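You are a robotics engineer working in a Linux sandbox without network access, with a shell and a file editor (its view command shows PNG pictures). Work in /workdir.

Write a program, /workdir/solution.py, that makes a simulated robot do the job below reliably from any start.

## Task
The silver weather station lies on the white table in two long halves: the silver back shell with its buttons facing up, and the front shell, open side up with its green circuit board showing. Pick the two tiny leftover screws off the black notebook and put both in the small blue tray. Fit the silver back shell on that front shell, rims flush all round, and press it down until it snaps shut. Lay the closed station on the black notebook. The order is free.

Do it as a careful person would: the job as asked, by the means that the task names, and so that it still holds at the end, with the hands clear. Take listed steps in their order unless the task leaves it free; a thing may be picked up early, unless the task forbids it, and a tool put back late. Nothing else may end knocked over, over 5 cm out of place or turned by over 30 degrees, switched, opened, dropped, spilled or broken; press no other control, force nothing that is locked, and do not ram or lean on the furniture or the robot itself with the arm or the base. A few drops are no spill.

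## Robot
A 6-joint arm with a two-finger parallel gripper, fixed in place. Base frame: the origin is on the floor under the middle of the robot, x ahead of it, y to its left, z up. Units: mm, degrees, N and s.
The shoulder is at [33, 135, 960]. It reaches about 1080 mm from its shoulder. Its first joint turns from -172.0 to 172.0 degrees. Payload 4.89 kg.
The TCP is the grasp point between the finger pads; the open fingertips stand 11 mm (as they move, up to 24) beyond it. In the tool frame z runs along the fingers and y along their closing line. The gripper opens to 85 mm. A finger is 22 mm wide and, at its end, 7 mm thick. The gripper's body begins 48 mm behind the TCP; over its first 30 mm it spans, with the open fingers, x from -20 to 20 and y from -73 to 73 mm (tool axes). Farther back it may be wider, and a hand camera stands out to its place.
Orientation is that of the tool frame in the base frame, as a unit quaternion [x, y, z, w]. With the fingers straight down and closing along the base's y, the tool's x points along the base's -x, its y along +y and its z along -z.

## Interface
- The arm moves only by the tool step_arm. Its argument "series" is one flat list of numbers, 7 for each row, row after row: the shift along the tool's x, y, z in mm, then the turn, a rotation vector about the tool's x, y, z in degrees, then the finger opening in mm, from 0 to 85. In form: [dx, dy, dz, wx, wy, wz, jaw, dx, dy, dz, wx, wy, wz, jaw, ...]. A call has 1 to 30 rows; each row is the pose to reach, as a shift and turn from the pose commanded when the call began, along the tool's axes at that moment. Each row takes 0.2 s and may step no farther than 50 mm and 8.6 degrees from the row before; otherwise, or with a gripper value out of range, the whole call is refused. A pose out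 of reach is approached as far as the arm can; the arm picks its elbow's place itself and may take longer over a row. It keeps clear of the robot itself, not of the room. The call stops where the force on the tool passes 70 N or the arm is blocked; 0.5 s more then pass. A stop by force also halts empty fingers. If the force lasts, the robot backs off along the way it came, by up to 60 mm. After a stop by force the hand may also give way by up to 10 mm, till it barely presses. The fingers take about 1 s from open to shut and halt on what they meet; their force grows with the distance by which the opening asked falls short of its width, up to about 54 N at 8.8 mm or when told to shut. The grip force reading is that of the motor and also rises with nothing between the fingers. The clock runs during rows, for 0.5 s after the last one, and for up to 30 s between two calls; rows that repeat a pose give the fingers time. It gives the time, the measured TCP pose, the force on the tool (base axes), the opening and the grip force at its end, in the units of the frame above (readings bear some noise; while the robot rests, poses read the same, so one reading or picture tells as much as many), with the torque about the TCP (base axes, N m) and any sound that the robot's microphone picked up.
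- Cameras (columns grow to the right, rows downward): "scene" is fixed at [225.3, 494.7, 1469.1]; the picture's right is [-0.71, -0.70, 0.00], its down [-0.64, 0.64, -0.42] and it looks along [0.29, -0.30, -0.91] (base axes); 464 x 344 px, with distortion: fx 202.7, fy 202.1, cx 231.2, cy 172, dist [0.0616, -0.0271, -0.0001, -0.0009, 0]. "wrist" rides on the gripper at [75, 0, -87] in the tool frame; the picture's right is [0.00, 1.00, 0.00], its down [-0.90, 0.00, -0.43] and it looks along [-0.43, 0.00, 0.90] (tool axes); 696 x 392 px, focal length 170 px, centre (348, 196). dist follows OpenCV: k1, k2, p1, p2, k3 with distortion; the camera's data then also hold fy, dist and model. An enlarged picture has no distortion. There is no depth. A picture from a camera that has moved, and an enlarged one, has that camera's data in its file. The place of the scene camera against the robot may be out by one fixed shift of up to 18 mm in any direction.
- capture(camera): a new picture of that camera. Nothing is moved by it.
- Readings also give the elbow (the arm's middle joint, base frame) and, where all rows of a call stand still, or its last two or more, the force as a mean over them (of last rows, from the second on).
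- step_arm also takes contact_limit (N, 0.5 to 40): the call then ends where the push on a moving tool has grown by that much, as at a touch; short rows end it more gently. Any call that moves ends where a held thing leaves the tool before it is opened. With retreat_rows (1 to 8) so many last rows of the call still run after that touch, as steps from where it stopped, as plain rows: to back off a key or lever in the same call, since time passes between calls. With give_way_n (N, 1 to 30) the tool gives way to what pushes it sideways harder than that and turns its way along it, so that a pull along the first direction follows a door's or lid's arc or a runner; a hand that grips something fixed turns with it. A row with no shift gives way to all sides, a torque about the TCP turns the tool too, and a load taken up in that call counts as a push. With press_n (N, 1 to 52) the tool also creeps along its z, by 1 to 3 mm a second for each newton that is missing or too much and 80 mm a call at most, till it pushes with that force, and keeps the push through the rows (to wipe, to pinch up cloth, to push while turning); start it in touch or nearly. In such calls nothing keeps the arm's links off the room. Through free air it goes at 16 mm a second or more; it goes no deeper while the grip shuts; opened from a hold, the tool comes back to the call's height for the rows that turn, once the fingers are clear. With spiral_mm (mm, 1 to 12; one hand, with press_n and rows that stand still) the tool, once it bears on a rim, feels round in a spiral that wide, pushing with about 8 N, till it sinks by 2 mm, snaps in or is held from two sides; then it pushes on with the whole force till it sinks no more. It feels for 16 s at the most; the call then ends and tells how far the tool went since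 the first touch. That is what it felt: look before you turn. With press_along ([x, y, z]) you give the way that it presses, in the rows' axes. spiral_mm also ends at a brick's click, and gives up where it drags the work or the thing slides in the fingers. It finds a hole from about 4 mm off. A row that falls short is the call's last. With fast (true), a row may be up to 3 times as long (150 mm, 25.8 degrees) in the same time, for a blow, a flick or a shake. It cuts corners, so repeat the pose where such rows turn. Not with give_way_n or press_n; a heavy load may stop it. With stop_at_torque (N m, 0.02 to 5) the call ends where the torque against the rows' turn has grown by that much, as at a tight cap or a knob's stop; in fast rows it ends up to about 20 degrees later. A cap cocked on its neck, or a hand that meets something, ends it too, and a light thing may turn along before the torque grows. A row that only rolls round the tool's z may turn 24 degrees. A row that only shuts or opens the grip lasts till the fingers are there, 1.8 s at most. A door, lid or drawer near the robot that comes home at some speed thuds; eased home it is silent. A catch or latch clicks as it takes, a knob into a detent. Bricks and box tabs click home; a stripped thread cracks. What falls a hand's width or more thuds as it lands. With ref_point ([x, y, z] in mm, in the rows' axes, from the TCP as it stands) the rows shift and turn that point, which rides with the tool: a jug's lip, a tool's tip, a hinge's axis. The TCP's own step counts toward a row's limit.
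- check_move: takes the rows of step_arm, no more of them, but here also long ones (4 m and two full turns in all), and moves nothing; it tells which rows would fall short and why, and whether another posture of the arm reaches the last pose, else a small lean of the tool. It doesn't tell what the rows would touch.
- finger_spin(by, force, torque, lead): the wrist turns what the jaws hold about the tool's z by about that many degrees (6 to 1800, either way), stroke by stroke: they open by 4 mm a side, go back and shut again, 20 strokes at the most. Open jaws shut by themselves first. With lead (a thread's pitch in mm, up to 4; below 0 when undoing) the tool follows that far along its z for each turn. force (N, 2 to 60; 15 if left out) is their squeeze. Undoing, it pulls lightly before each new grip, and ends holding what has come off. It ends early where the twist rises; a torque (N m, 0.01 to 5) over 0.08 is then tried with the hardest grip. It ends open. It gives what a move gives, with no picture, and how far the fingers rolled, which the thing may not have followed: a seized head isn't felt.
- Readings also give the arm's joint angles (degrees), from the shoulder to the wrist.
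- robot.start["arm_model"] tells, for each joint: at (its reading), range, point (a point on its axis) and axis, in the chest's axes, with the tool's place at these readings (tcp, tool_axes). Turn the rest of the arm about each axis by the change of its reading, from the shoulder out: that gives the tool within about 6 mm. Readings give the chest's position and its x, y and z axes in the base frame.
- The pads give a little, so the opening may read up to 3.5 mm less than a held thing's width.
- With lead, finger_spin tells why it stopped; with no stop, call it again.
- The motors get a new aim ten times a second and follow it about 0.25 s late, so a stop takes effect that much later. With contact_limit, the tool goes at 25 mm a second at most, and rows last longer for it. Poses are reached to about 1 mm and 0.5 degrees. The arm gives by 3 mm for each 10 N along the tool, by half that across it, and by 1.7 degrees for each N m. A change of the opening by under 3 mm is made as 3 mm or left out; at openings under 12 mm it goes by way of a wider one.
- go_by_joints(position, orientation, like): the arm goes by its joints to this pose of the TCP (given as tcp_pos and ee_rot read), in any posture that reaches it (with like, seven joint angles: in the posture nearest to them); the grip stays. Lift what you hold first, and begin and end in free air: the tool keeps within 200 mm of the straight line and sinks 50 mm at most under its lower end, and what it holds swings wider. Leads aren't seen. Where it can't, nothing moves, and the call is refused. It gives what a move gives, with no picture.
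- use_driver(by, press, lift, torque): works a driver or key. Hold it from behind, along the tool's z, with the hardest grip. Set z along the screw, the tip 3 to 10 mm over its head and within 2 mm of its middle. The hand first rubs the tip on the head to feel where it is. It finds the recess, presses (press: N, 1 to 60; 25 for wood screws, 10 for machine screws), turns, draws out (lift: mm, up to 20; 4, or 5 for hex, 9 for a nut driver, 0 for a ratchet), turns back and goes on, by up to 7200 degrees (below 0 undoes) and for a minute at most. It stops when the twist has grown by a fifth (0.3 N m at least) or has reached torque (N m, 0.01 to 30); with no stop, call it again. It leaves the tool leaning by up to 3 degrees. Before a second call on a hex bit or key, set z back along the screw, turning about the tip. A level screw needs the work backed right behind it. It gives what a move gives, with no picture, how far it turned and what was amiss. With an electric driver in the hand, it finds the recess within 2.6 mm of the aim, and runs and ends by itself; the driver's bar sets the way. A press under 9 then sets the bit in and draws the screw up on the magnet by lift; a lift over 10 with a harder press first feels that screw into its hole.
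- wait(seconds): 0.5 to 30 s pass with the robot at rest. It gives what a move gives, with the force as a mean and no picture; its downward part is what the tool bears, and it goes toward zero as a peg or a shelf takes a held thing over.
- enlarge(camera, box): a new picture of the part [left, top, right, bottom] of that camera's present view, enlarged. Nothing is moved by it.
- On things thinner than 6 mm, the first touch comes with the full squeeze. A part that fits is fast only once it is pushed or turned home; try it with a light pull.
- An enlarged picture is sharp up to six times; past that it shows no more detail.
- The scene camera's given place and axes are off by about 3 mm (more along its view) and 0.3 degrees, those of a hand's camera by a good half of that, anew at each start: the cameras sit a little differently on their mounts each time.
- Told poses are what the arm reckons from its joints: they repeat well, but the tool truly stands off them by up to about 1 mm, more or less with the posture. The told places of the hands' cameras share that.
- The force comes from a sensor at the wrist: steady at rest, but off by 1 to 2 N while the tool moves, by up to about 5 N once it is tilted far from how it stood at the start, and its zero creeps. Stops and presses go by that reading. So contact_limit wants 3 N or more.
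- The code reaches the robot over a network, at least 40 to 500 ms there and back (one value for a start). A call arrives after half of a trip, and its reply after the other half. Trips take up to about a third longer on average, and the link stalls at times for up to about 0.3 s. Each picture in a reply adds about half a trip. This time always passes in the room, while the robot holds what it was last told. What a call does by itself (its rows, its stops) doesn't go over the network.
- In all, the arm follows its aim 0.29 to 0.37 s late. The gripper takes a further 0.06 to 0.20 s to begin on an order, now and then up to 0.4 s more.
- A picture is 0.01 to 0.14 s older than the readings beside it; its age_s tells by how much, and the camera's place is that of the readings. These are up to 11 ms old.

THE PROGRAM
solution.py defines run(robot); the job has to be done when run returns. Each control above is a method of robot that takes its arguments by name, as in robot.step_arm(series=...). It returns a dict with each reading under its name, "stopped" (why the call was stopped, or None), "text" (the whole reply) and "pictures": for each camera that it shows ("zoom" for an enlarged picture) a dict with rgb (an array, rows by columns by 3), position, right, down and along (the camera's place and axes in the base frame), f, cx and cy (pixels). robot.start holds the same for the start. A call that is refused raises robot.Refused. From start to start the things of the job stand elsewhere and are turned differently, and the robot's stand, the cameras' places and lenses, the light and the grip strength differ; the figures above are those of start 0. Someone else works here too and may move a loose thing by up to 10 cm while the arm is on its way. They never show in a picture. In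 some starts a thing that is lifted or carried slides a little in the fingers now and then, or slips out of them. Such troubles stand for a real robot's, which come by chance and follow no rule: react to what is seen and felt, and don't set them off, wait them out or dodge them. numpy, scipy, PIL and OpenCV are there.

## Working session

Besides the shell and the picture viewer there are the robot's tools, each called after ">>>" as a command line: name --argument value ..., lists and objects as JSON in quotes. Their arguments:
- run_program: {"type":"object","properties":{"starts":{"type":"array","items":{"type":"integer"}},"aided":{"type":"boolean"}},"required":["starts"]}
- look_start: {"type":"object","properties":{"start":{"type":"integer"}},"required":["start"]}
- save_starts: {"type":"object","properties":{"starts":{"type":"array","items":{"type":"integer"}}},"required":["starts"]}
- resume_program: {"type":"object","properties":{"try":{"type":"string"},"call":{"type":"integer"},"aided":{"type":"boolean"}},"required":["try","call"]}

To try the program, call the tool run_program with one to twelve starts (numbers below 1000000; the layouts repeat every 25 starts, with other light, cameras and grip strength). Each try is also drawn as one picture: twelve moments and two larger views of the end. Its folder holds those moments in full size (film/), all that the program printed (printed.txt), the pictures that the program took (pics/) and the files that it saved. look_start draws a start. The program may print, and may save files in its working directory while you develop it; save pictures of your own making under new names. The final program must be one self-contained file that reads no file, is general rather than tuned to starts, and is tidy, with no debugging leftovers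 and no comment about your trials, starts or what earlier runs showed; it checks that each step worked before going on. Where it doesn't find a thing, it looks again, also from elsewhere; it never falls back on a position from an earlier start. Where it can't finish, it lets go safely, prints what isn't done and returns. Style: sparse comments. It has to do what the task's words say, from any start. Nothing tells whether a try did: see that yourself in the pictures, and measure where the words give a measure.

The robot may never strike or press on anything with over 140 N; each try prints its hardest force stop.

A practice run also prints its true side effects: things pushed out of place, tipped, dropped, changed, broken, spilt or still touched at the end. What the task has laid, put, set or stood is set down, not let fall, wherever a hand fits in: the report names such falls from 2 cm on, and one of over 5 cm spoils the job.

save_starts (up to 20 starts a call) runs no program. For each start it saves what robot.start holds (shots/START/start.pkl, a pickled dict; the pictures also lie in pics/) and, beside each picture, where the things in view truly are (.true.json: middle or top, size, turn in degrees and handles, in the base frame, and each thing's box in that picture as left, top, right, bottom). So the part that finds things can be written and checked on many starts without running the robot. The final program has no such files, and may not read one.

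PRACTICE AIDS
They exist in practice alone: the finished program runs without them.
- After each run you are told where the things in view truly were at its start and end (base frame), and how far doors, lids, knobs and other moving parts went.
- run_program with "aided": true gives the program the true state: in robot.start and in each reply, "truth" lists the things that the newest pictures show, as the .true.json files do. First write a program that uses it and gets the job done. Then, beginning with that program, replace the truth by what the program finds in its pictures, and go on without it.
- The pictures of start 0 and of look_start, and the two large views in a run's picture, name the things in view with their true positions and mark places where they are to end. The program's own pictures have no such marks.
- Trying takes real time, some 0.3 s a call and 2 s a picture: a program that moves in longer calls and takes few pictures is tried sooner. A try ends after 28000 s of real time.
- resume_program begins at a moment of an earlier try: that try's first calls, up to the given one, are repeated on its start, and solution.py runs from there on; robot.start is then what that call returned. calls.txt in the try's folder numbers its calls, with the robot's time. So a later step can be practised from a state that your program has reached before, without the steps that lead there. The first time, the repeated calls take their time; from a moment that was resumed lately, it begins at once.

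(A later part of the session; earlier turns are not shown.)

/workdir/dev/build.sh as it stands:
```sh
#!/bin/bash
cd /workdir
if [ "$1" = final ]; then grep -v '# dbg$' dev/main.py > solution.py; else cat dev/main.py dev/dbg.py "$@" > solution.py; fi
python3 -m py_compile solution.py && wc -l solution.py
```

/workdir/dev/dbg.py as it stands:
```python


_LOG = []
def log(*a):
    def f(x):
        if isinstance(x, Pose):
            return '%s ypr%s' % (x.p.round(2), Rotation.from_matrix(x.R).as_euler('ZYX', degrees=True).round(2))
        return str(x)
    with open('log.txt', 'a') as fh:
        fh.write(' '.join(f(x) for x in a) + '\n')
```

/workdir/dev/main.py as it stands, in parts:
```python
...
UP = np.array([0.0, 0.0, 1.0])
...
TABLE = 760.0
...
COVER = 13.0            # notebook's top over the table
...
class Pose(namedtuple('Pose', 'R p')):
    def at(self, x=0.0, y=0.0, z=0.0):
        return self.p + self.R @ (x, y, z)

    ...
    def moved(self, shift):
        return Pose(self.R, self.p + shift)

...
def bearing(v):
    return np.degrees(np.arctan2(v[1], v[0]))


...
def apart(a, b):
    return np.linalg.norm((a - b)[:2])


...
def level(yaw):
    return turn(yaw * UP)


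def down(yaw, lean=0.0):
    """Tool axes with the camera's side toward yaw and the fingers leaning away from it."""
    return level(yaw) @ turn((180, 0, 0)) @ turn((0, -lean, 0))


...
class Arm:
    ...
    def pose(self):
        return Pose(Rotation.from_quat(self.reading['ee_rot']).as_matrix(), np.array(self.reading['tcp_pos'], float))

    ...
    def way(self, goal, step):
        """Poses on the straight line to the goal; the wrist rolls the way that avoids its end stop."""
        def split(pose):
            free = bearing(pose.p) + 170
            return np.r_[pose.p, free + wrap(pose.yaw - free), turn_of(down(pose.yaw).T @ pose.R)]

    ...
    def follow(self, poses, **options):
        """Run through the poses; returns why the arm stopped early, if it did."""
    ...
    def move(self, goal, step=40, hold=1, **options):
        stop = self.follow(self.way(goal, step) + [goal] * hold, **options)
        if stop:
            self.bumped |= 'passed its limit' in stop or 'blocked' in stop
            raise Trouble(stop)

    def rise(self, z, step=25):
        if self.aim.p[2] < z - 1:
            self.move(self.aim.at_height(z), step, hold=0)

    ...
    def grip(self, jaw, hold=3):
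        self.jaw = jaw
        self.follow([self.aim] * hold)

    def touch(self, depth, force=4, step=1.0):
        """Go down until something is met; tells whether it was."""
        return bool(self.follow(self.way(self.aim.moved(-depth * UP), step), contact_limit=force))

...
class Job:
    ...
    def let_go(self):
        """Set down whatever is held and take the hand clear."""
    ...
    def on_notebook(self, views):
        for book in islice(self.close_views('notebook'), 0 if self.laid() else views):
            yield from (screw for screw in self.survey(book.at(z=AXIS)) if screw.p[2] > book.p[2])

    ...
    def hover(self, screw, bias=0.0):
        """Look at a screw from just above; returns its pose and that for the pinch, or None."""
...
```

>>> run_program --starts '[215,20,17,206]' --aided true

```text
start 215: the program ran to its end; ended at 512 s after 375 calls; force stops 2, the hardest at 70 N; side effects: none; picture: runs/034_start215/film.png
truly, at the start (base frame, mm): screw tray middle [730.0, 553.0, 768.0], turned -86.0 degrees; silver weather station middle [530.0, 531.0, 767.0], turned -45.0 degrees; notebook middle [714.0, 318.0, 766.0], turned 45.0 degrees
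truly, at the end (base frame, mm): screw tray middle [730.0, 553.0, 768.0], turned -86.0 degrees; case screw middle [691.0, 325.0, 774.0], turned 80.0 degrees; silver weather station middle [530.0, 531.0, 767.0], turned -45.0 degrees; notebook middle [722.0, 326.0, 766.0], turned 44.0 degrees; silver station talk button middle [614.0, 447.0, 768.0], slid to -0.0 (shut 0.0, open 1.0); stand cord middle [829.0, 536.0, 765.0]; battery charger middle [979.0, 485.0, 773.0], turned -41.0 degrees
truly, parts that move: silver station talk button slides from 0 (shut) to 1 (open) mm: -0 at the start, -0 to -0 on the way, -0 at the end

start 20: the program ran to its end; ended at 840 s after 470 calls; force stops 0; side effects: none; picture: runs/034_start20/film.png
truly, at the start (base frame, mm): screw tray middle [614.0, 732.0, 769.0], turned -147.0 degrees; silver weather station middle [530.0, 530.0, 767.0], turned -45.0 degrees; notebook middle [714.0, 318.0, 766.0], turned 45.0 degrees; silver station back shell middle [318.0, 743.0, 770.0], turned -45.0 degrees; silver station battery cover middle [268.0, 793.0, 779.0], turned -45.0 degrees
truly, at the end (base frame, mm): screw tray middle [614.0, 732.0, 769.0], turned -147.0 degrees; silver weather station middle [530.0, 530.0, 767.0], turned -45.0 degrees; notebook middle [723.0, 324.0, 766.0], turned 45.0 degrees; silver station talk button middle [614.0, 447.0, 768.0], slid to -0.0 (shut 0.0, open 1.0); stand cord middle [830.0, 536.0, 765.0]; battery charger middle [979.0, 484.0, 773.0], turned -41.0 degrees; stand adapter plug middle [1155.0, 231.0, 890.0], turned -135.0 degrees; sponge middle [1096.0, 537.0, 776.0]; battery charger cord middle [1154.0, 360.0, 779.0]; rechargeable battery middle [1008.0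, 669.0, 771.0], turned 45.0 degrees; rechargeable tray middle [993.0, 682.0, 767.0], turned -42.0 degrees; grey station battery cover middle [838.0, 755.0, 762.0], turned -109.0 degrees
truly, parts that move: silver station talk button slides from 0 (shut) to 1 (open) mm: -0 at the start, -0 to -0 on the way, -0 at the end; charger start button slides from 0 (shut) to 1 (open) mm: -0 at the start, -0 to -0 on the way, -0 at the end

start 17: the program ran to its end; ended at 938 s after 650 calls; force stops 1, the hardest at 70 N; side effects: none; picture: runs/034_start17/film.png
truly, at the start (base frame, mm): screw tray middle [811.0, 433.0, 768.0], turned -147.0 degrees; silver weather station middle [566.0, 495.0, 767.0], turned -45.0 degrees; notebook middle [750.0, 283.0, 766.0], turned 45.0 degrees; silver station back shell middle [354.0, 707.0, 770.0], turned -45.0 degrees; silver station battery cover middle [303.0, 758.0, 779.0], turned -45.0 degrees
truly, at the end (base frame, mm): screw tray middle [811.0, 433.0, 768.0], turned -147.0 degrees; case screw middle [768.0, 285.0, 775.0], turned 17.0 degrees; silver weather station middle [566.0, 495.0, 767.0], turned -45.0 degrees; notebook middle [766.0, 292.0, 766.0], turned 42.0 degrees; silver station talk button middle [649.0, 411.0, 768.0], slid to -0.0 (shut 0.0, open 1.0); stand cord middle [865.0, 501.0, 765.0]; battery charger middle [1015.0, 449.0, 773.0], turned -41.0 degrees; sponge middle [1131.0, 502.0, 776.0]; stand adapter plug middle [1190.0, 196.0, 890.0], turned -135.0 degrees; battery charger cord middle [1189.0, 325.0, 779.0]; grey station battery cover middle [873.0, 719.0, 762.0], turned -109.0 degrees
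truly, parts that move: silver station alarm button slides from 0 (shut) to 1 (open) mm: -0 at the start, -0 to -0 on the way, -0 at the end; silver station hour button slides from 0 (shut) to 1 (open) mm: -0 at the start, -0 to -0 on the way, -0 at the end; silver station unit button slides from 0 (shut) to 1 (open) mm: -0 at the start, -0 to -0 on the way, -0 at the end; silver station channel button slides from 0 (shut) to 1 (open) mm: -0 at the start, -0 to -0 on the way, -0 at the end; silver station talk button slides from 0 (shut) to 1 (open) mm: -0 at the start, -0 to -0 on the way, -0 at the end; charger start button slides from 0 (shut) to 1 (open) mm: -0 at the start, -0 to -0 on the way, -0 at the end

start 206: the program ran to its end; ended at 714 s after 434 calls; force stops 0; side effects: none; picture: runs/034_start206/film.png
truly, at the start (base frame, mm): screw tray middle [555.0, 777.0, 768.0], turned 55.0 degrees; silver weather station middle [566.0, 566.0, 767.0], turned -45.0 degrees; notebook middle [750.0, 354.0, 766.0], turned 45.0 degrees
truly, at the end (base frame, mm): screw tray middle [555.0, 777.0, 768.0], turned 55.0 degrees; case screw middle [808.0, 370.0, 775.0], turned -33.0 degrees; silver weather station middle [566.0, 566.0, 767.0], turned -45.0 degrees; notebook middle [758.0, 355.0, 766.0], turned 47.0 degrees; silver station talk button middle [649.0, 482.0, 768.0], slid to -0.0 (shut 0.0, open 1.0); stand cord middle [865.0, 571.0, 765.0]; charger start button middle [1031.0, 487.0, 788.0], slid to -0.0 (shut 0.0, open 1.0); battery charger middle [1015.0, 520.0, 773.0], turned -41.0 degrees; sponge middle [1131.0, 573.0, 776.0]; battery charger cord middle [1189.0, 396.0, 779.0]; stand adapter plug middle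 [1190.0, 267.0, 890.0], turned -135.0 degrees; rechargeable tray middle [1029.0, 718.0, 767.0], turned -42.0 degrees
truly, parts that move: silver station talk button slides from 0 (shut) to 1 (open) mm: -0 at the start, -0 to -0 on the way, -0 at the end; charger start button slides from 0 (shut) to 1 (open) mm: -0 at the start, -0 to -0 on the way, -0 at the end
```

```bash
cd /workdir; cat > dev/tr2.py <<'EOF'
import sys,re,glob,collections
tot=collections.defaultdict(str)
for d in sorted(glob.glob(f'runs/{sys.argv[1]}*')):
    c=collections.defaultdict(str); other=[]
    for l in open(d+'/log.txt'):
        if not l.startswith('TRIAL'): continue
        m=re.search(r'held ([\d.]+)',l)
        if m: c[l.split()[1]]+='o' if float(m[1])>1 else 'x'
        else: other.append(l.strip()[6:40])
    print(d,dict(c),other)
    for k,v in c.items(): tot[k]+=v
for k,v in tot.items(): print(k,v.count('o'),'/',len(v))
EOF
python3 dev/tr2.py 034; grep -h TRIAL runs/034_start17/log.txt | sort -s -k2,2 | cut -c7-170
```

```text
runs/034_start17 {'base': 'ooxooo', 'pre2': 'xxxoox', 'pre5': 'xxxooo', 'mid3': 'oxxoxo', 'jaw2': 'ooooox', 'long6': 'xxxooo', 'long0': 'oxoxox'} []
runs/034_start20 {'base': 'ooxo', 'pre2': 'ooxo', 'pre5': 'xoxx', 'mid3': 'ooox', 'jaw2': 'xoxx', 'long6': 'oxxx', 'long0': 'oxx'} ['none left']
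runs/034_start206 {'base': 'ooxo', 'pre2': 'ooxo', 'pre5': 'ooo', 'mid3': 'oxo', 'jaw2': 'oxx', 'long6': 'oox', 'long0': 'xxo'} ['none left']
runs/034_start215 {'base': 'xox', 'pre2': 'oxo', 'pre5': 'oxo', 'mid3': 'ooo', 'jaw2': 'oxx', 'long6': 'xo', 'long0': 'xx'} ['none left']
base 12 / 17
pre2 10 / 17
pre5 9 / 16
mid3 11 / 16
jaw2 8 / 16
long6 7 / 15
long0 5 / 14
base (z797.1 F0.6 o14.4 g0)(z797.0 F0.2 o4.6 g0)(z797.1 F0.1 o3.0 g46)(z803.7 F0.1 o3.0 g46) (z803.7 F-0.4 o3.0 g46) held 13.0
base (z797.2 F0.2 o14.1 g0)(z797.1 F0.2 o6.1 g0)(z797.2 F-0.1 o3.0 g46)(z804.0 F-0.5 o3.0 g46) (z803.8 F-0.7 o3.0 g46) held 13.0
base (z797.1 F0.4 o13.7 g0)(z797.1 F-0.1 o5.7 g0)(z799.7 F5.6 o0.0 g41)(z803.7 F-0.3 o0.0 g41) (z803.7 F-0.3 o0.0 g41) held 0.0
base (z797.2 F0.4 o13.7 g0)(z797.2 F0.1 o5.7 g0)(z797.2 F0.4 o3.0 g46)(z803.6 F-0.8 o3.0 g46) (z803.2 F-0.7 o3.0 g46) held 13.0
base (z797.0 F0.0 o14.1 g0)(z797.0 F-0.3 o6.5 g0)(z797.0 F-0.2 o3.0 g46)(z803.9 F-0.7 o3.0 g46) (z803.8 F-0.4 o3.0 g45) held 13.0
base (z797.1 F0.0 o14.1 g0)(z797.1 F0.2 o6.1 g0)(z797.1 F-0.1 o3.0 g46)(z804.1 F-0.8 o3.0 g46) (z804.0 F-0.4 o3.0 g46) held 13.0
jaw2 (z797.1 F0.0 o14.1 g0)(z797.1 F-0.2 o6.1 g0)(z797.2 F0.1 o3.0 g32)(z803.9 F-0.3 o3.0 g46) (z804.3 F0.0 o3.0 g46) held 13.0
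jaw2 (z797.0 F0.1 o13.7 g0)(z797.0 F-0.3 o5.3 g0)(z797.1 F0.2 o3.0 g18)(z803.8 F-0.1 o3.0 g18) (z803.9 F-0.4 o3.0 g18) held 13.0
jaw2 (z797.2 F0.1 o14.1 g0)(z797.2 F-0.2 o6.1 g0)(z797.3 F-0.2 o3.0 g26)(z803.9 F-0.4 o3.0 g46) (z803.8 F-0.8 o3.0 g46) held 13.0
jaw2 (z797.4 F0.0 o14.1 g0)(z797.4 F-0.2 o6.1 g0)(z797.5 F0.1 o3.0 g17)(z803.4 F-0.3 o3.0 g17) (z803.4 F-0.5 o3.0 g17) held 13.0
jaw2 (z797.2 F0.2 o14.4 g0)(z797.1 F-0.2 o5.3 g0)(z797.2 F0.1 o3.0 g21)(z803.9 F-0.9 o3.0 g20) (z803.8 F-0.3 o3.0 g20) held 13.0
jaw2 (z797.2 F0.2 o14.1 g0)(z797.2 F0.1 o6.1 g0)(z799.7 F5.9 o0.0 g10)(z803.0 F-0.3 o1.9 g0) (z803.0 F-0.3 o1.9 g0) held 0.0
long0 (z797.2 F0.9 o17.9 g0)(z797.4 F1.2 o8.4 g50)(z803.9 F0.3 o8.4 g51) (z803.7 F-0.1 o8.4 g51) held 18.4
long0 (z797.1 F-0.2 o17.9 g0)(z799.8 F5.5 o0.0 g41)(z803.4 F-0.6 o0.0 g39) (z803.4 F-0.6 o0.0 g39) held 0.0
long0 (z797.1 F0.0 o18.2 g0)(z797.3 F0.4 o8.4 g50)(z803.8 F-0.6 o8.4 g51) (z803.6 F-0.6 o8.4 g51) held 18.4
long0 (z797.0 F0.2 o17.9 g0)(z800.2 F1.4 o0.0 g41)(z803.3 F-0.5 o0.0 g41) (z803.3 F-0.5 o0.0 g41) held 0.0
long0 (z796.9 F0.1 o17.9 g0)(z797.0 F0.3 o8.7 g51)(z804.3 F-0.8 o8.4 g51) (z804.0 F-0.3 o8.4 g50) held 18.4
long0 (z797.0 F0.5 o17.9 g0)(z796.9 F0.4 o0.0 g40)(z803.8 F-1.1 o0.0 g40) (z803.8 F-1.1 o0.0 g40) held 0.0
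long6 (z797.0 F0.8 o17.9 g0)(z799.3 F1.0 o6.1 g0)(z803.5 F0.1 o6.1 g0) (z803.5 F0.1 o6.1 g0) held 0.0
long6 (z797.2 F0.0 o17.9 g0)(z798.9 F2.5 o7.6 g0)(z802.4 F-0.1 o7.6 g0) (z802.4 F-0.1 o7.6 g0) held 0.0
long6 (z797.2 F0.0 o17.9 g0)(z799.1 F-0.6 o6.8 g0)(z803.7 F-0.6 o6.8 g0) (z803.7 F-0.6 o6.8 g0) held 0.0
long6 (z797.0 F0.4 o17.9 g0)(z797.2 F-0.3 o8.4 g34)(z803.8 F-0.6 o8.4 g35) (z803.8 F-0.3 o8.4 g35) held 18.4
long6 (z797.1 F0.3 o17.9 g0)(z797.2 F-0.1 o8.4 g33)(z804.2 F-0.2 o8.4 g33) (z804.2 F-0.1 o8.4 g34) held 18.4
long6 (z797.0 F0.3 o17.9 g0)(z797.1 F-0.6 o8.4 g37)(z804.2 F-0.3 o8.4 g36) (z803.8 F-0.2 o8.4 g37) held 18.4
mid3 (z797.3 F0.4 o13.7 g0)(z797.3 F-0.1 o5.7 g0)(z797.1 F5.6 o3.0 g46)(z803.4 F-0.5 o3.0 g46) (z803.5 F0.1 o3.0 g46) held 13.0
mid3 (z797.1 F-0.2 o14.4 g0)(z797.1 F-0.1 o4.9 g0)(z797.0 F5.6 o3.0 g2)(z803.8 F-0.1 o3.0 g3) (z803.8 F-0.1 o3.0 g3) held 0.0
mid3 (z797.2 F0.0 o14.4 g0)(z797.2 F-0.4 o4.6 g0)(z797.1 F5.8 o3.0 g3)(z803.3 F-0.8 o3.0 g3) (z803.3 F-0.8 o3.0 g3) held 0.0
mid3 (z797.1 F0.5 o14.1 g0)(z797.1 F-0.5 o6.1 g0)(z796.8 F5.8 o3.0 g46)(z803.6 F-1.1 o3.0 g46) (z803.7 F-0.2 o3.0 g46) held 13.0
mid3 (z797.2 F0.3 o14.1 g0)(z797.2 F0.1 o6.1 g0)(z796.9 F6.1 o3.0 g46)(z802.2 F-1.1 o0.0 g40) (z802.2 F-1.1 o0.0 g40) held 0.0
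mid3 (z797.1 F0.7 o14.1 g0)(z797.1 F0.2 o6.1 g0)(z796.9 F8.0 o3.0 g46)(z803.3 F0.3 o3.0 g46) (z804.0 F-0.4 o3.0 g46) held 13.0
pre2 (z797.1 F0.7 o14.1 g0)(z797.0 F4.1 o3.4 g6)(z797.0 F4.2 o3.4 g6)(z804.1 F-0.2 o0.0 g32) (z804.1 F-0.2 o0.0 g32) held 0.0
pre2 (z797.1 F0.2 o14.1 g0)(z797.0 F3.3 o5.7 g1)(z799.9 F1.8 o0.0 g31)(z803.3 F-0.3 o0.0 g31) (z803.3 F-0.3 o0.0 g31) held 0.0
pre2 (z797.2 F0.5 o14.1 g0)(z797.1 F4.2 o3.0 g4)(z797.1 F3.8 o3.0 g4)(z803.3 F-0.1 o3.0 g4) (z803.3 F-0.1 o3.0 g4) held 0.0
pre2 (z797.2 F0.3 o14.1 g0)(z797.1 F3.9 o6.1 g0)(z796.9 F3.9 o3.0 g45)(z803.7 F-0.5 o3.0 g46) (z804.1 F0.2 o3.0 g46) held 13.0
pre2 (z797.2 F0.1 o14.1 g0)(z797.1 F3.8 o6.1 g0)(z796.9 F3.9 o3.0 g46)(z803.2 F-0.7 o3.0 g46) (z804.0 F-0.5 o3.0 g46) held 13.0
pre2 (z797.2 F0.3 o14.1 g0)(z797.0 F4.2 o3.0 g2)(z797.0 F4.8 o3.0 g1)(z803.4 F-0.4 o3.0 g2) (z803.4 F-0.4 o3.0 g2) held 0.0
pre5 (z797.4 F0.2 o14.4 g0)(z797.3 F9.8 o3.0 g3)(z797.3 F9.9 o3.0 g4)(z803.6 F0.1 o3.0 g3) (z803.6 F0.1 o3.0 g3) held 0.0
pre5 (z797.0 F0.8 o14.4 g0)(z796.9 F9.9 o3.0 g2)(z796.9 F9.6 o3.0 g3)(z804.2 F-0.2 o3.0 g2) (z804.2 F-0.2 o3.0 g2) held 0.0
pre5 (z797.0 F0.0 o14.4 g0)(z796.9 F10.4 o3.0 g3)(z796.9 F10.2 o3.0 g2)(z803.9 F-0.3 o3.0 g2) (z803.9 F-0.3 o3.0 g2) held 0.0
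pre5 (z797.2 F0.2 o14.1 g0)(z796.7 F9.3 o3.0 g7)(z796.7 F9.0 o3.0 g6)(z803.8 F-0.3 o3.0 g6) (z803.6 F-0.6 o3.0 g6) held 13.0
pre5 (z797.4 F0.1 o14.1 g0)(z797.2 F10.1 o3.0 g6)(z797.2 F10.0 o3.0 g6)(z803.0 F-0.1 o3.0 g6) (z803.3 F-0.3 o3.0 g7) held 13.0
pre5 (z796.9 F0.2 o13.7 g0)(z796.7 F10.2 o3.0 g10)(z796.7 F10.2 o3.0 g11)(z803.9 F-0.4 o3.0 g10) (z803.8 F0.1 o3.0 g10) held 13.0
```

```bash
cd /workdir && for s in 20 206 215; do echo == $s; grep -h TRIAL runs/034_start$s/log.txt | grep -v long | sort -s -k2,2 | cut -c7-170; done
```

```text
== 20
base (z797.5 F0.9 o14.3 g0)(z797.5 F0.5 o4.3 g0)(z797.5 F0.8 o3.2 g48)(z803.4 F-0.2 o3.2 g48) (z803.5 F-0.2 o3.2 g48) held 13.2
base (z797.6 F0.7 o14.0 g0)(z797.6 F0.5 o5.9 g0)(z797.6 F0.4 o3.2 g48)(z803.1 F-0.4 o3.2 g48) (z803.5 F0.3 o3.2 g48) held 13.2
base (z797.5 F1.1 o14.3 g0)(z797.6 F0.6 o4.9 g0)(z800.2 F1.8 o0.0 g42)(z803.7 F0.1 o0.0 g43) (z803.7 F0.1 o0.0 g43) held 0.0
base (z797.3 F1.5 o14.3 g0)(z797.3 F0.8 o4.9 g0)(z797.3 F1.0 o3.2 g48)(z803.8 F0.1 o3.2 g48) (z803.7 F0.6 o3.2 g48) held 13.2
jaw2 (z797.4 F1.2 o14.0 g0)(z797.3 F1.0 o5.9 g0)(z800.6 F1.6 o1.9 g0)(z803.1 F0.1 o1.9 g0) (z803.1 F0.1 o1.9 g0) held 0.0
jaw2 (z797.4 F1.7 o14.0 g0)(z797.4 F1.0 o5.9 g0)(z797.5 F1.1 o3.2 g48)(z804.0 F0.1 o3.2 g48) (z803.4 F0.5 o3.2 g47) held 13.2
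jaw2 (z797.5 F1.3 o14.0 g0)(z797.4 F1.0 o5.9 g0)(z799.3 F1.2 o1.9 g0)(z803.1 F0.1 o1.9 g0) (z803.1 F0.1 o1.9 g0) held 0.0
jaw2 (z800.6 F2.1 o14.0 g0)(z800.6 F1.0 o5.9 g0)(z800.7 F0.8 o1.1 g0)(z803.7 F0.4 o1.1 g0) (z803.7 F0.4 o1.1 g0) held 0.0
mid3 (z797.5 F0.6 o13.5 g0)(z797.4 F0.0 o5.7 g0)(z797.3 F8.1 o3.2 g48)(z803.7 F-0.1 o3.2 g48) (z803.1 F-0.2 o3.2 g48) held 13.2
mid3 (z797.3 F1.2 o14.0 g0)(z797.3 F0.9 o5.9 g0)(z797.1 F6.6 o3.2 g48)(z803.5 F0.1 o3.2 g48) (z803.7 F0.3 o3.2 g48) held 13.2
mid3 (z797.4 F1.2 o13.5 g0)(z797.3 F0.7 o5.1 g0)(z797.2 F7.5 o3.2 g48)(z803.7 F-0.1 o3.2 g48) (z804.1 F0.6 o3.2 g48) held 13.2
mid3 (z800.6 F2.3 o14.0 g0)(z800.7 F0.7 o5.9 g0)(z799.9 F6.2 o0.0 g43)(z803.7 F0.3 o0.0 g40) (z803.7 F0.3 o0.0 g40) held 0.0
none left
pre2 (z797.4 F1.0 o14.0 g0)(z797.3 F4.3 o5.7 g0)(z797.2 F4.5 o3.2 g48)(z803.7 F-0.1 o3.2 g48) (z803.6 F-0.2 o3.2 g48) held 13.2
pre2 (z797.4 F1.1 o14.0 g0)(z797.2 F4.5 o3.2 g0)(z797.2 F5.0 o3.2 g48)(z803.9 F-0.2 o3.2 g48) (z803.6 F0.4 o3.2 g48) held 13.2
pre2 (z797.3 F0.7 o13.5 g0)(z797.2 F4.3 o4.9 g0)(z800.3 F2.1 o0.0 g43)(z802.7 F-0.2 o0.0 g43) (z802.7 F-0.2 o0.0 g43) held 0.0
pre2 (z797.5 F1.4 o14.0 g0)(z797.3 F4.9 o3.2 g8)(z797.3 F4.8 o3.2 g8)(z803.7 F-0.3 o3.2 g8) (z803.5 F0.2 o3.2 g7) held 13.2
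pre5 (z797.2 F0.8 o14.0 g0)(z797.0 F10.9 o3.5 g5)(z797.0 F10.8 o3.5 g5)(z803.9 F-0.3 o3.2 g5) (z803.9 F-0.3 o3.2 g5) held 0.0
pre5 (z797.4 F1.1 o14.0 g0)(z797.3 F10.5 o3.2 g0)(z797.3 F10.3 o3.2 g48)(z803.5 F0.0 o3.2 g48) (z803.6 F-0.1 o3.2 g47) held 13.2
pre5 (z797.7 F0.9 o14.0 g0)(z797.5 F11.6 o3.2 g4)(z797.5 F11.8 o3.2 g4)(z803.5 F0.1 o3.2 g5) (z803.5 F0.1 o3.2 g5) held 0.0
pre5 (z800.7 F2.1 o14.0 g0)(z799.1 F8.5 o5.9 g0)(z799.9 F9.9 o0.0 g43)(z803.4 F0.3 o0.0 g40) (z803.4 F0.3 o0.0 g40) held 0.0
== 206
base (z797.5 F0.5 o14.3 g0)(z797.5 F0.3 o4.4 g0)(z797.5 F0.1 o3.3 g54)(z803.0 F-0.1 o3.3 g54) (z803.5 F-0.1 o3.3 g54) held 13.3
base (z797.3 F1.1 o14.3 g0)(z797.3 F0.6 o5.3 g0)(z797.3 F0.6 o3.3 g54)(z803.6 F-0.7 o3.3 g54) (z803.9 F0.2 o3.3 g54) held 13.3
base (z797.0 F0.8 o14.1 g0)(z797.0 F0.1 o6.4 g0)(z800.1 F1.8 o0.0 g43)(z803.8 F0.3 o0.0 g44) (z803.8 F0.3 o0.0 g44) held 0.0
base (z797.4 F0.9 o13.6 g0)(z797.4 F0.1 o5.5 g0)(z797.4 F0.1 o3.3 g54)(z803.7 F0.6 o3.3 g54) (z803.6 F0.6 o3.3 g54) held 13.3
jaw2 (z797.2 F0.4 o14.1 g0)(z797.2 F-0.6 o5.9 g0)(z797.3 F-0.6 o3.3 g54)(z803.4 F-0.1 o3.3 g54) (z803.5 F-0.4 o3.3 g53) held 13.3
jaw2 (z797.4 F0.4 o13.6 g0)(z797.4 F-0.3 o5.5 g0)(z797.3 F0.6 o3.3 g54)(z801.7 F-0.1 o2.0 g0) (z801.7 F-0.1 o2.0 g0) held 0.0
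jaw2 (z797.3 F0.6 o14.1 g0)(z797.3 F0.2 o5.9 g0)(z797.2 F0.0 o2.0 g0)(z798.2 F0.6 o2.0 g0) (z798.2 F0.6 o2.0 g0) held 0.0
mid3 (z797.2 F0.3 o14.1 g0)(z797.2 F-0.2 o5.9 g0)(z797.0 F7.1 o3.3 g54)(z804.0 F0.2 o3.3 g54) (z804.1 F-0.5 o3.3 g53) held 13.3
mid3 (z797.3 F0.6 o14.1 g0)(z797.3 F-0.3 o5.9 g0)(z797.1 F5.6 o3.3 g54)(z803.8 F-0.2 o3.3 g54) (z803.5 F0.2 o0.0 g36) held 0.0
mid3 (z797.5 F1.2 o14.1 g0)(z797.4 F0.7 o5.9 g0)(z797.2 F7.6 o3.3 g54)(z803.5 F-0.7 o3.3 g54) (z803.8 F-0.7 o3.3 g54) held 13.3
none left
pre2 (z797.1 F-0.1 o14.1 g0)(z796.9 F4.5 o3.3 g2)(z796.8 F4.4 o3.3 g54)(z804.3 F0.2 o3.3 g54) (z803.8 F0.0 o3.3 g54) held 13.3
pre2 (z797.2 F1.4 o14.1 g0)(z797.1 F4.2 o5.3 g0)(z797.0 F4.7 o3.3 g53)(z803.9 F0.1 o3.3 g54) (z804.1 F0.0 o3.3 g54) held 13.3
pre2 (z797.2 F1.0 o13.6 g0)(z797.1 F4.8 o3.3 g3)(z797.1 F4.3 o3.3 g2)(z803.8 F-0.4 o3.3 g3) (z803.8 F-0.4 o3.3 g3) held 0.0
pre2 (z797.3 F1.5 o14.1 g0)(z797.2 F5.6 o5.3 g0)(z797.3 F5.8 o3.3 g54)(z803.9 F-0.4 o3.3 g53) (z803.8 F0.0 o3.3 g54) held 13.3
pre5 (z797.3 F0.4 o14.1 g0)(z797.1 F10.1 o3.3 g8)(z797.1 F10.3 o3.3 g8)(z803.4 F0.3 o3.3 g8) (z803.3 F0.1 o3.3 g7) held 13.3
pre5 (z797.3 F0.6 o14.1 g0)(z797.0 F9.7 o3.3 g7)(z797.0 F9.8 o3.3 g53)(z804.0 F-0.2 o3.3 g54) (z803.4 F0.0 o3.3 g53) held 13.3
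pre5 (z797.3 F1.6 o13.6 g0)(z797.2 F9.6 o3.3 g0)(z797.1 F9.8 o3.3 g54)(z803.8 F-0.2 o3.3 g53) (z803.8 F0.1 o3.3 g54) held 13.3
== 215
base (z797.7 F0.4 o14.5 g0)(z797.7 F0.1 o4.4 g0)(z800.3 F5.5 o0.0 g45)(z803.6 F-0.3 o0.0 g44) (z803.6 F-0.3 o0.0 g44) held 0.0
base (z797.6 F0.8 o13.9 g0)(z797.6 F0.7 o6.0 g0)(z797.6 F0.6 o3.2 g50)(z803.9 F-0.2 o3.2 g50) (z803.9 F0.1 o3.2 g50) held 13.2
base (z797.7 F0.6 o14.5 g0)(z797.7 F0.5 o4.8 g0)(z801.1 F0.4 o0.0 g45)(z804.2 F0.3 o0.0 g44) (z804.2 F0.3 o0.0 g44) held 0.0
jaw2 (z797.6 F0.6 o13.9 g0)(z797.6 F0.5 o6.0 g0)(z797.7 F0.5 o3.2 g18)(z804.4 F-0.4 o3.2 g18) (z804.2 F-0.2 o3.2 g19) held 13.2
jaw2 (z797.8 F0.7 o13.9 g0)(z797.8 F0.8 o6.0 g0)(z800.3 F0.5 o1.2 g0)(z803.6 F-0.1 o1.2 g0) (z803.6 F-0.1 o1.2 g0) held 0.0
jaw2 (z797.7 F1.2 o13.9 g0)(z797.7 F1.0 o6.0 g0)(z800.3 F5.9 o0.0 g13)(z803.8 F0.3 o2.0 g0) (z803.8 F0.3 o2.0 g0) held 0.0
mid3 (z797.5 F0.4 o13.9 g0)(z797.5 F0.5 o6.0 g0)(z797.3 F6.5 o3.2 g50)(z803.8 F-0.4 o3.2 g50) (z804.2 F0.0 o3.2 g50) held 13.2
mid3 (z797.9 F0.8 o13.9 g0)(z797.9 F0.5 o6.5 g0)(z797.5 F6.5 o3.2 g50)(z803.6 F0.0 o3.2 g50) (z803.8 F0.5 o3.2 g50) held 13.2
mid3 (z797.6 F1.0 o13.9 g0)(z797.6 F0.8 o6.0 g0)(z797.3 F8.9 o3.2 g50)(z803.2 F0.0 o3.2 g50) (z803.8 F0.1 o3.2 g50) held 13.2
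none left
pre2 (z797.8 F0.7 o13.9 g0)(z797.7 F4.2 o6.0 g0)(z797.7 F4.3 o3.2 g50)(z803.8 F0.1 o3.2 g50) (z803.6 F-0.2 o3.2 g50) held 13.2
pre2 (z797.7 F0.3 o13.9 g0)(z797.5 F4.2 o6.0 g0)(z800.0 F2.9 o0.0 g44)(z803.1 F0.2 o0.0 g44) (z803.1 F0.2 o0.0 g44) held 0.0
pre2 (z797.8 F0.8 o13.6 g0)(z797.5 F5.4 o5.6 g1)(z797.6 F5.9 o3.2 g50)(z803.5 F0.0 o3.2 g49) (z803.7 F0.1 o3.2 g50) held 13.2
pre5 (z797.5 F0.5 o13.9 g0)(z797.2 F10.9 o3.2 g6)(z797.2 F10.6 o3.2 g6)(z803.0 F-0.2 o3.2 g6) (z804.0 F0.1 o3.2 g6) held 13.2
pre5 (z797.6 F0.8 o13.9 g0)(z797.4 F10.6 o3.2 g5)(z797.4 F10.7 o3.2 g4)(z803.9 F0.0 o3.2 g5) (z803.9 F0.0 o3.2 g5) held 0.0
pre5 (z798.0 F1.0 o13.9 g0)(z797.7 F11.5 o3.2 g7)(z797.7 F11.4 o3.2 g7)(z803.1 F0.4 o3.2 g8) (z803.5 F0.7 o3.2 g7) held 13.2
```

```bash
cd /workdir && cat > dev/z3.py <<'EOF'

def run(robot):
    """Repeated pinches of a screw on the notebook, in several ways."""
    rng = np.random.default_rng(int(robot.start['tcp_pos'][0]))
    job = Job(robot); arm = job.arm
    global PINCHES
    PINCHES = PINCHES[:1]
    variants = {'p5_55_0': (5, (5.5, 0)), 'p7_55_0': (7.5, (5.5, 0)), 'p5_55_if': (5, (5.5, 2.0)), 'p5_4_0': (5, (4.0, 0)), 'p5_7_0': (5, (7, 0))}
    names = list(variants)
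    screw = None; pending = None
    def st(): return '(z%.1f F%.1f o%.1f g%.1f)' % (arm.pose.p[2], arm.reading['contact_force'][2], arm.opening, arm.reading['finger_force'])
    def held(): return 2.3 < arm.opening < 4.3 and arm.reading['finger_force'] > 0.6
    for n in range(40):
        v = names[n % len(names)]
        pre, jaws = variants[v]
        try:
            sighting = screw and job.hover(screw)
            if pending: log('ARRIVED', pending, sighting and round(apart(sighting[0].p, screw.p), 1))
            pending = None
            if not sighting or sighting[0].p[2] < TABLE + COVER:
                sighting = next(filter(None, map(job.hover, job.on_notebook(2))), None)
            if not sighting:
                log('TRIAL none left'); break
            screw, pinch = sighting
            arm.grip(14, hold=2)
            arm.follow(arm.way(pinch.moved(3 * UP), 5) + [pinch.moved(3 * UP)] * 2, contact_limit=8)
            arm.touch(8, force=3)
            s = st()
            arm.follow(arm.way(arm.aim.moved(-pre * UP), 2.5))
            for j in jaws:
                if v.endswith('if') and held(): break
                arm.grip(j, hold=3 if j > 3 else 4); s += st()
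            arm.follow(arm.way(pinch.moved(7 * UP), 3)); s += st()
            if held():
                book = job.seen['notebook']
                for k in range(3):
                    to = book.at(*rng.uniform(-1, 1, 2) * (60 if k < 2 else 25))
                    goal = Pose(down(bearing(to) + 180 + rng.uniform(-50, 50)), np.r_[to[:2], pinch.p[2] + (12 if k < 2 else 7)])
                    if arm.follow(arm.way(goal, 18) + [goal] * 3): break
            ok = held()
            log('TRIAL', v, s, st(), 'held %.1f' % (arm.opening + 10 if ok else 0))
            if ok:
                arm.touch(14, force=3, step=1.5)
                arm.move(arm.aim.moved(1.0 * UP), hold=0)
                pending = v
                screw = Pose(level(screw.yaw + arm.aim.yaw - pinch.yaw), np.r_[arm.aim.p[:2], screw.p[2]])
            arm.grip(14)
            arm.rise(pinch.p[2] + 33)
        except (Trouble, robot.Refused) as why:
            log('TRIAL trouble', why); job.let_go(); screw = None
    job.let_go()
EOF
dev/build.sh dev/z3.py
```

```text
1001 solution.py
```

>>> run_program --starts '[215,20,17,23]' --aided true

```text
start 215: the program ran to its end; ended at 495 s after 334 calls; force stops 0; side effects: none; picture: runs/035_start215/film.png
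truly, at the start (base frame, mm): screw tray middle [730.0, 553.0, 768.0], turned -86.0 degrees; silver weather station middle [530.0, 531.0, 767.0], turned -45.0 degrees; notebook middle [714.0, 318.0, 766.0], turned 45.0 degrees
truly, at the end (base frame, mm): case screw middle [725.0, 334.0, 774.0], turned -49.0 degrees; screw tray middle [730.0, 553.0, 768.0], turned -86.0 degrees; case screw middle [719.0, 336.0, 774.0], turned -32.0 degrees; silver weather station middle [530.0, 531.0, 767.0], turned -45.0 degrees; notebook middle [722.0, 319.0, 766.0], turned 48.0 degrees; silver station talk button middle [614.0, 447.0, 768.0], slid to -0.0 (shut 0.0, open 1.0); stand cord middle [829.0, 536.0, 765.0]; battery charger middle [979.0, 485.0, 773.0], turned -41.0 degrees; sponge middle [1096.0, 538.0, 776.0]; stand adapter plug middle [1155.0, 232.0, 890.0], turned -135.0 degrees; battery charger cord middle [1154.0, 361.0, 779.0]; grey station battery cover middle [838.0, 755.0, 762.0], turned -109.0 degrees; rechargeable battery middle [1008.0, 669.0, 771.0], turned 45.0 degrees
truly, parts that move: silver station talk button slides from 0 (shut) to 1 (open) mm: -0 at the start, -0 to -0 on the way, -0 at the end; charger start button slides from 0 (shut) to 1 (open) mm: -0 at the start, -0 to -0 on the way, -0 at the end

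start 20: the program ran to its end; ended at 1415 s after 724 calls; force stops 0; side effects: none; picture: runs/035_start20/film.png
truly, at the start (base frame, mm): screw tray middle [614.0, 732.0, 769.0], turned -147.0 degrees; silver weather station middle [530.0, 530.0, 767.0], turned -45.0 degrees; notebook middle [714.0, 318.0, 766.0], turned 45.0 degrees; silver station back shell middle [318.0, 743.0, 770.0], turned -45.0 degrees; silver station battery cover middle [268.0, 793.0, 779.0], turned -45.0 degrees
truly, at the end (base frame, mm): case screw middle [689.0, 322.0, 777.0], turned -153.0 degrees; screw tray middle [614.0, 732.0, 769.0], turned -147.0 degrees; case screw middle [690.0, 330.0, 774.0], turned -42.0 degrees; silver weather station middle [530.0, 530.0, 767.0], turned -45.0 degrees; notebook middle [734.0, 321.0, 766.0], turned 42.0 degrees; silver station talk button middle [614.0, 447.0, 768.0], slid to -0.0 (shut 0.0, open 1.0); stand cord middle [830.0, 536.0, 765.0]; battery charger middle [979.0, 484.0, 773.0], turned -41.0 degrees
truly, parts that move: silver station talk button slides from 0 (shut) to 1 (open) mm: -0 at the start, -0 to -0 on the way, -0 at the end; charger start button slides from 0 (shut) to 1 (open) mm: -0 at the start, -0 to -0 on the way, -0 at the end

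start 17: the program ran to its end; ended at 1073 s after 702 calls; force stops 0; side effects: none; picture: runs/035_start17/film.png
truly, at the start (base frame, mm): screw tray middle [811.0, 433.0, 768.0], turned -147.0 degrees; silver weather station middle [566.0, 495.0, 767.0], turned -45.0 degrees; notebook middle [750.0, 283.0, 766.0], turned 45.0 degrees; silver station back shell middle [354.0, 707.0, 770.0], turned -45.0 degrees; silver station battery cover middle [303.0, 758.0, 779.0], turned -45.0 degrees
truly, at the end (base frame, mm): case screw middle [740.0, 297.0, 774.0], turned -109.0 degrees; screw tray middle [814.0, 437.0, 768.0], turned -145.0 degrees; case screw middle [735.0, 292.0, 774.0], turned -45.0 degrees; silver weather station middle [566.0, 495.0, 767.0], turned -45.0 degrees; notebook middle [782.0, 287.0, 766.0], turned 45.0 degrees; silver station talk button middle [649.0, 411.0, 768.0], slid to -0.0 (shut 0.0, open 1.0); stand cord middle [865.0, 501.0, 765.0]; battery charger middle [1015.0, 449.0, 773.0], turned -41.0 degrees; sponge middle [1131.0, 502.0, 776.0]
truly, parts that move: silver station alarm button slides from 0 (shut) to 1 (open) mm: -0 at the start, -0 to -0 on the way, -0 at the end; silver station hour button slides from 0 (shut) to 1 (open) mm: -0 at the start, -0 to -0 on the way, -0 at the end; silver station unit button slides from 0 (shut) to 1 (open) mm: -0 at the start, -0 to -0 on the way, -0 at the end; silver station channel button slides from 0 (shut) to 1 (open) mm: -0 at the start, -0 to -0 on the way, -0 at the end; silver station talk button slides from 0 (shut) to 1 (open) mm: -0 at the start, -0 to -0 on the way, -0 at the end; charger start button slides from 0 (shut) to 1 (open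) mm: -0 at the start, -0 to -0 on the way, -0 at the end

start 23: the program ran to its end; ended at 988 s after 651 calls; force stops 1, the hardest at 132 N; side effects: none; picture: runs/035_start23/film.png
truly, at the start (base frame, mm): screw tray middle [658.0, 576.0, 768.0], turned 40.0 degrees; silver weather station middle [530.0, 530.0, 767.0], turned -45.0 degrees; notebook middle [714.0, 318.0, 766.0], turned 45.0 degrees
truly, at the end (base frame, mm): case screw middle [699.0, 324.0, 777.0], turned -161.0 degrees; screw tray middle [658.0, 576.0, 768.0], turned 40.0 degrees; case screw middle [687.0, 337.0, 774.0], turned 113.0 degrees; silver weather station middle [530.0, 530.0, 767.0], turned -45.0 degrees; notebook middle [739.0, 323.0, 766.0], turned 45.0 degrees; silver station talk button middle [614.0, 447.0, 768.0], slid to -0.0 (shut 0.0, open 1.0); stand cord middle [829.0, 536.0, 765.0]; battery charger middle [979.0, 484.0, 773.0], turned -41.0 degrees
truly, parts that move: silver station talk button slides from 0 (shut) to 1 (open) mm: -0 at the start, -0 to -0 on the way, -0 at the end; charger start button slides from 0 (shut) to 1 (open) mm: -0 at the start, -0 to -0 on the way, -0 at the end
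```

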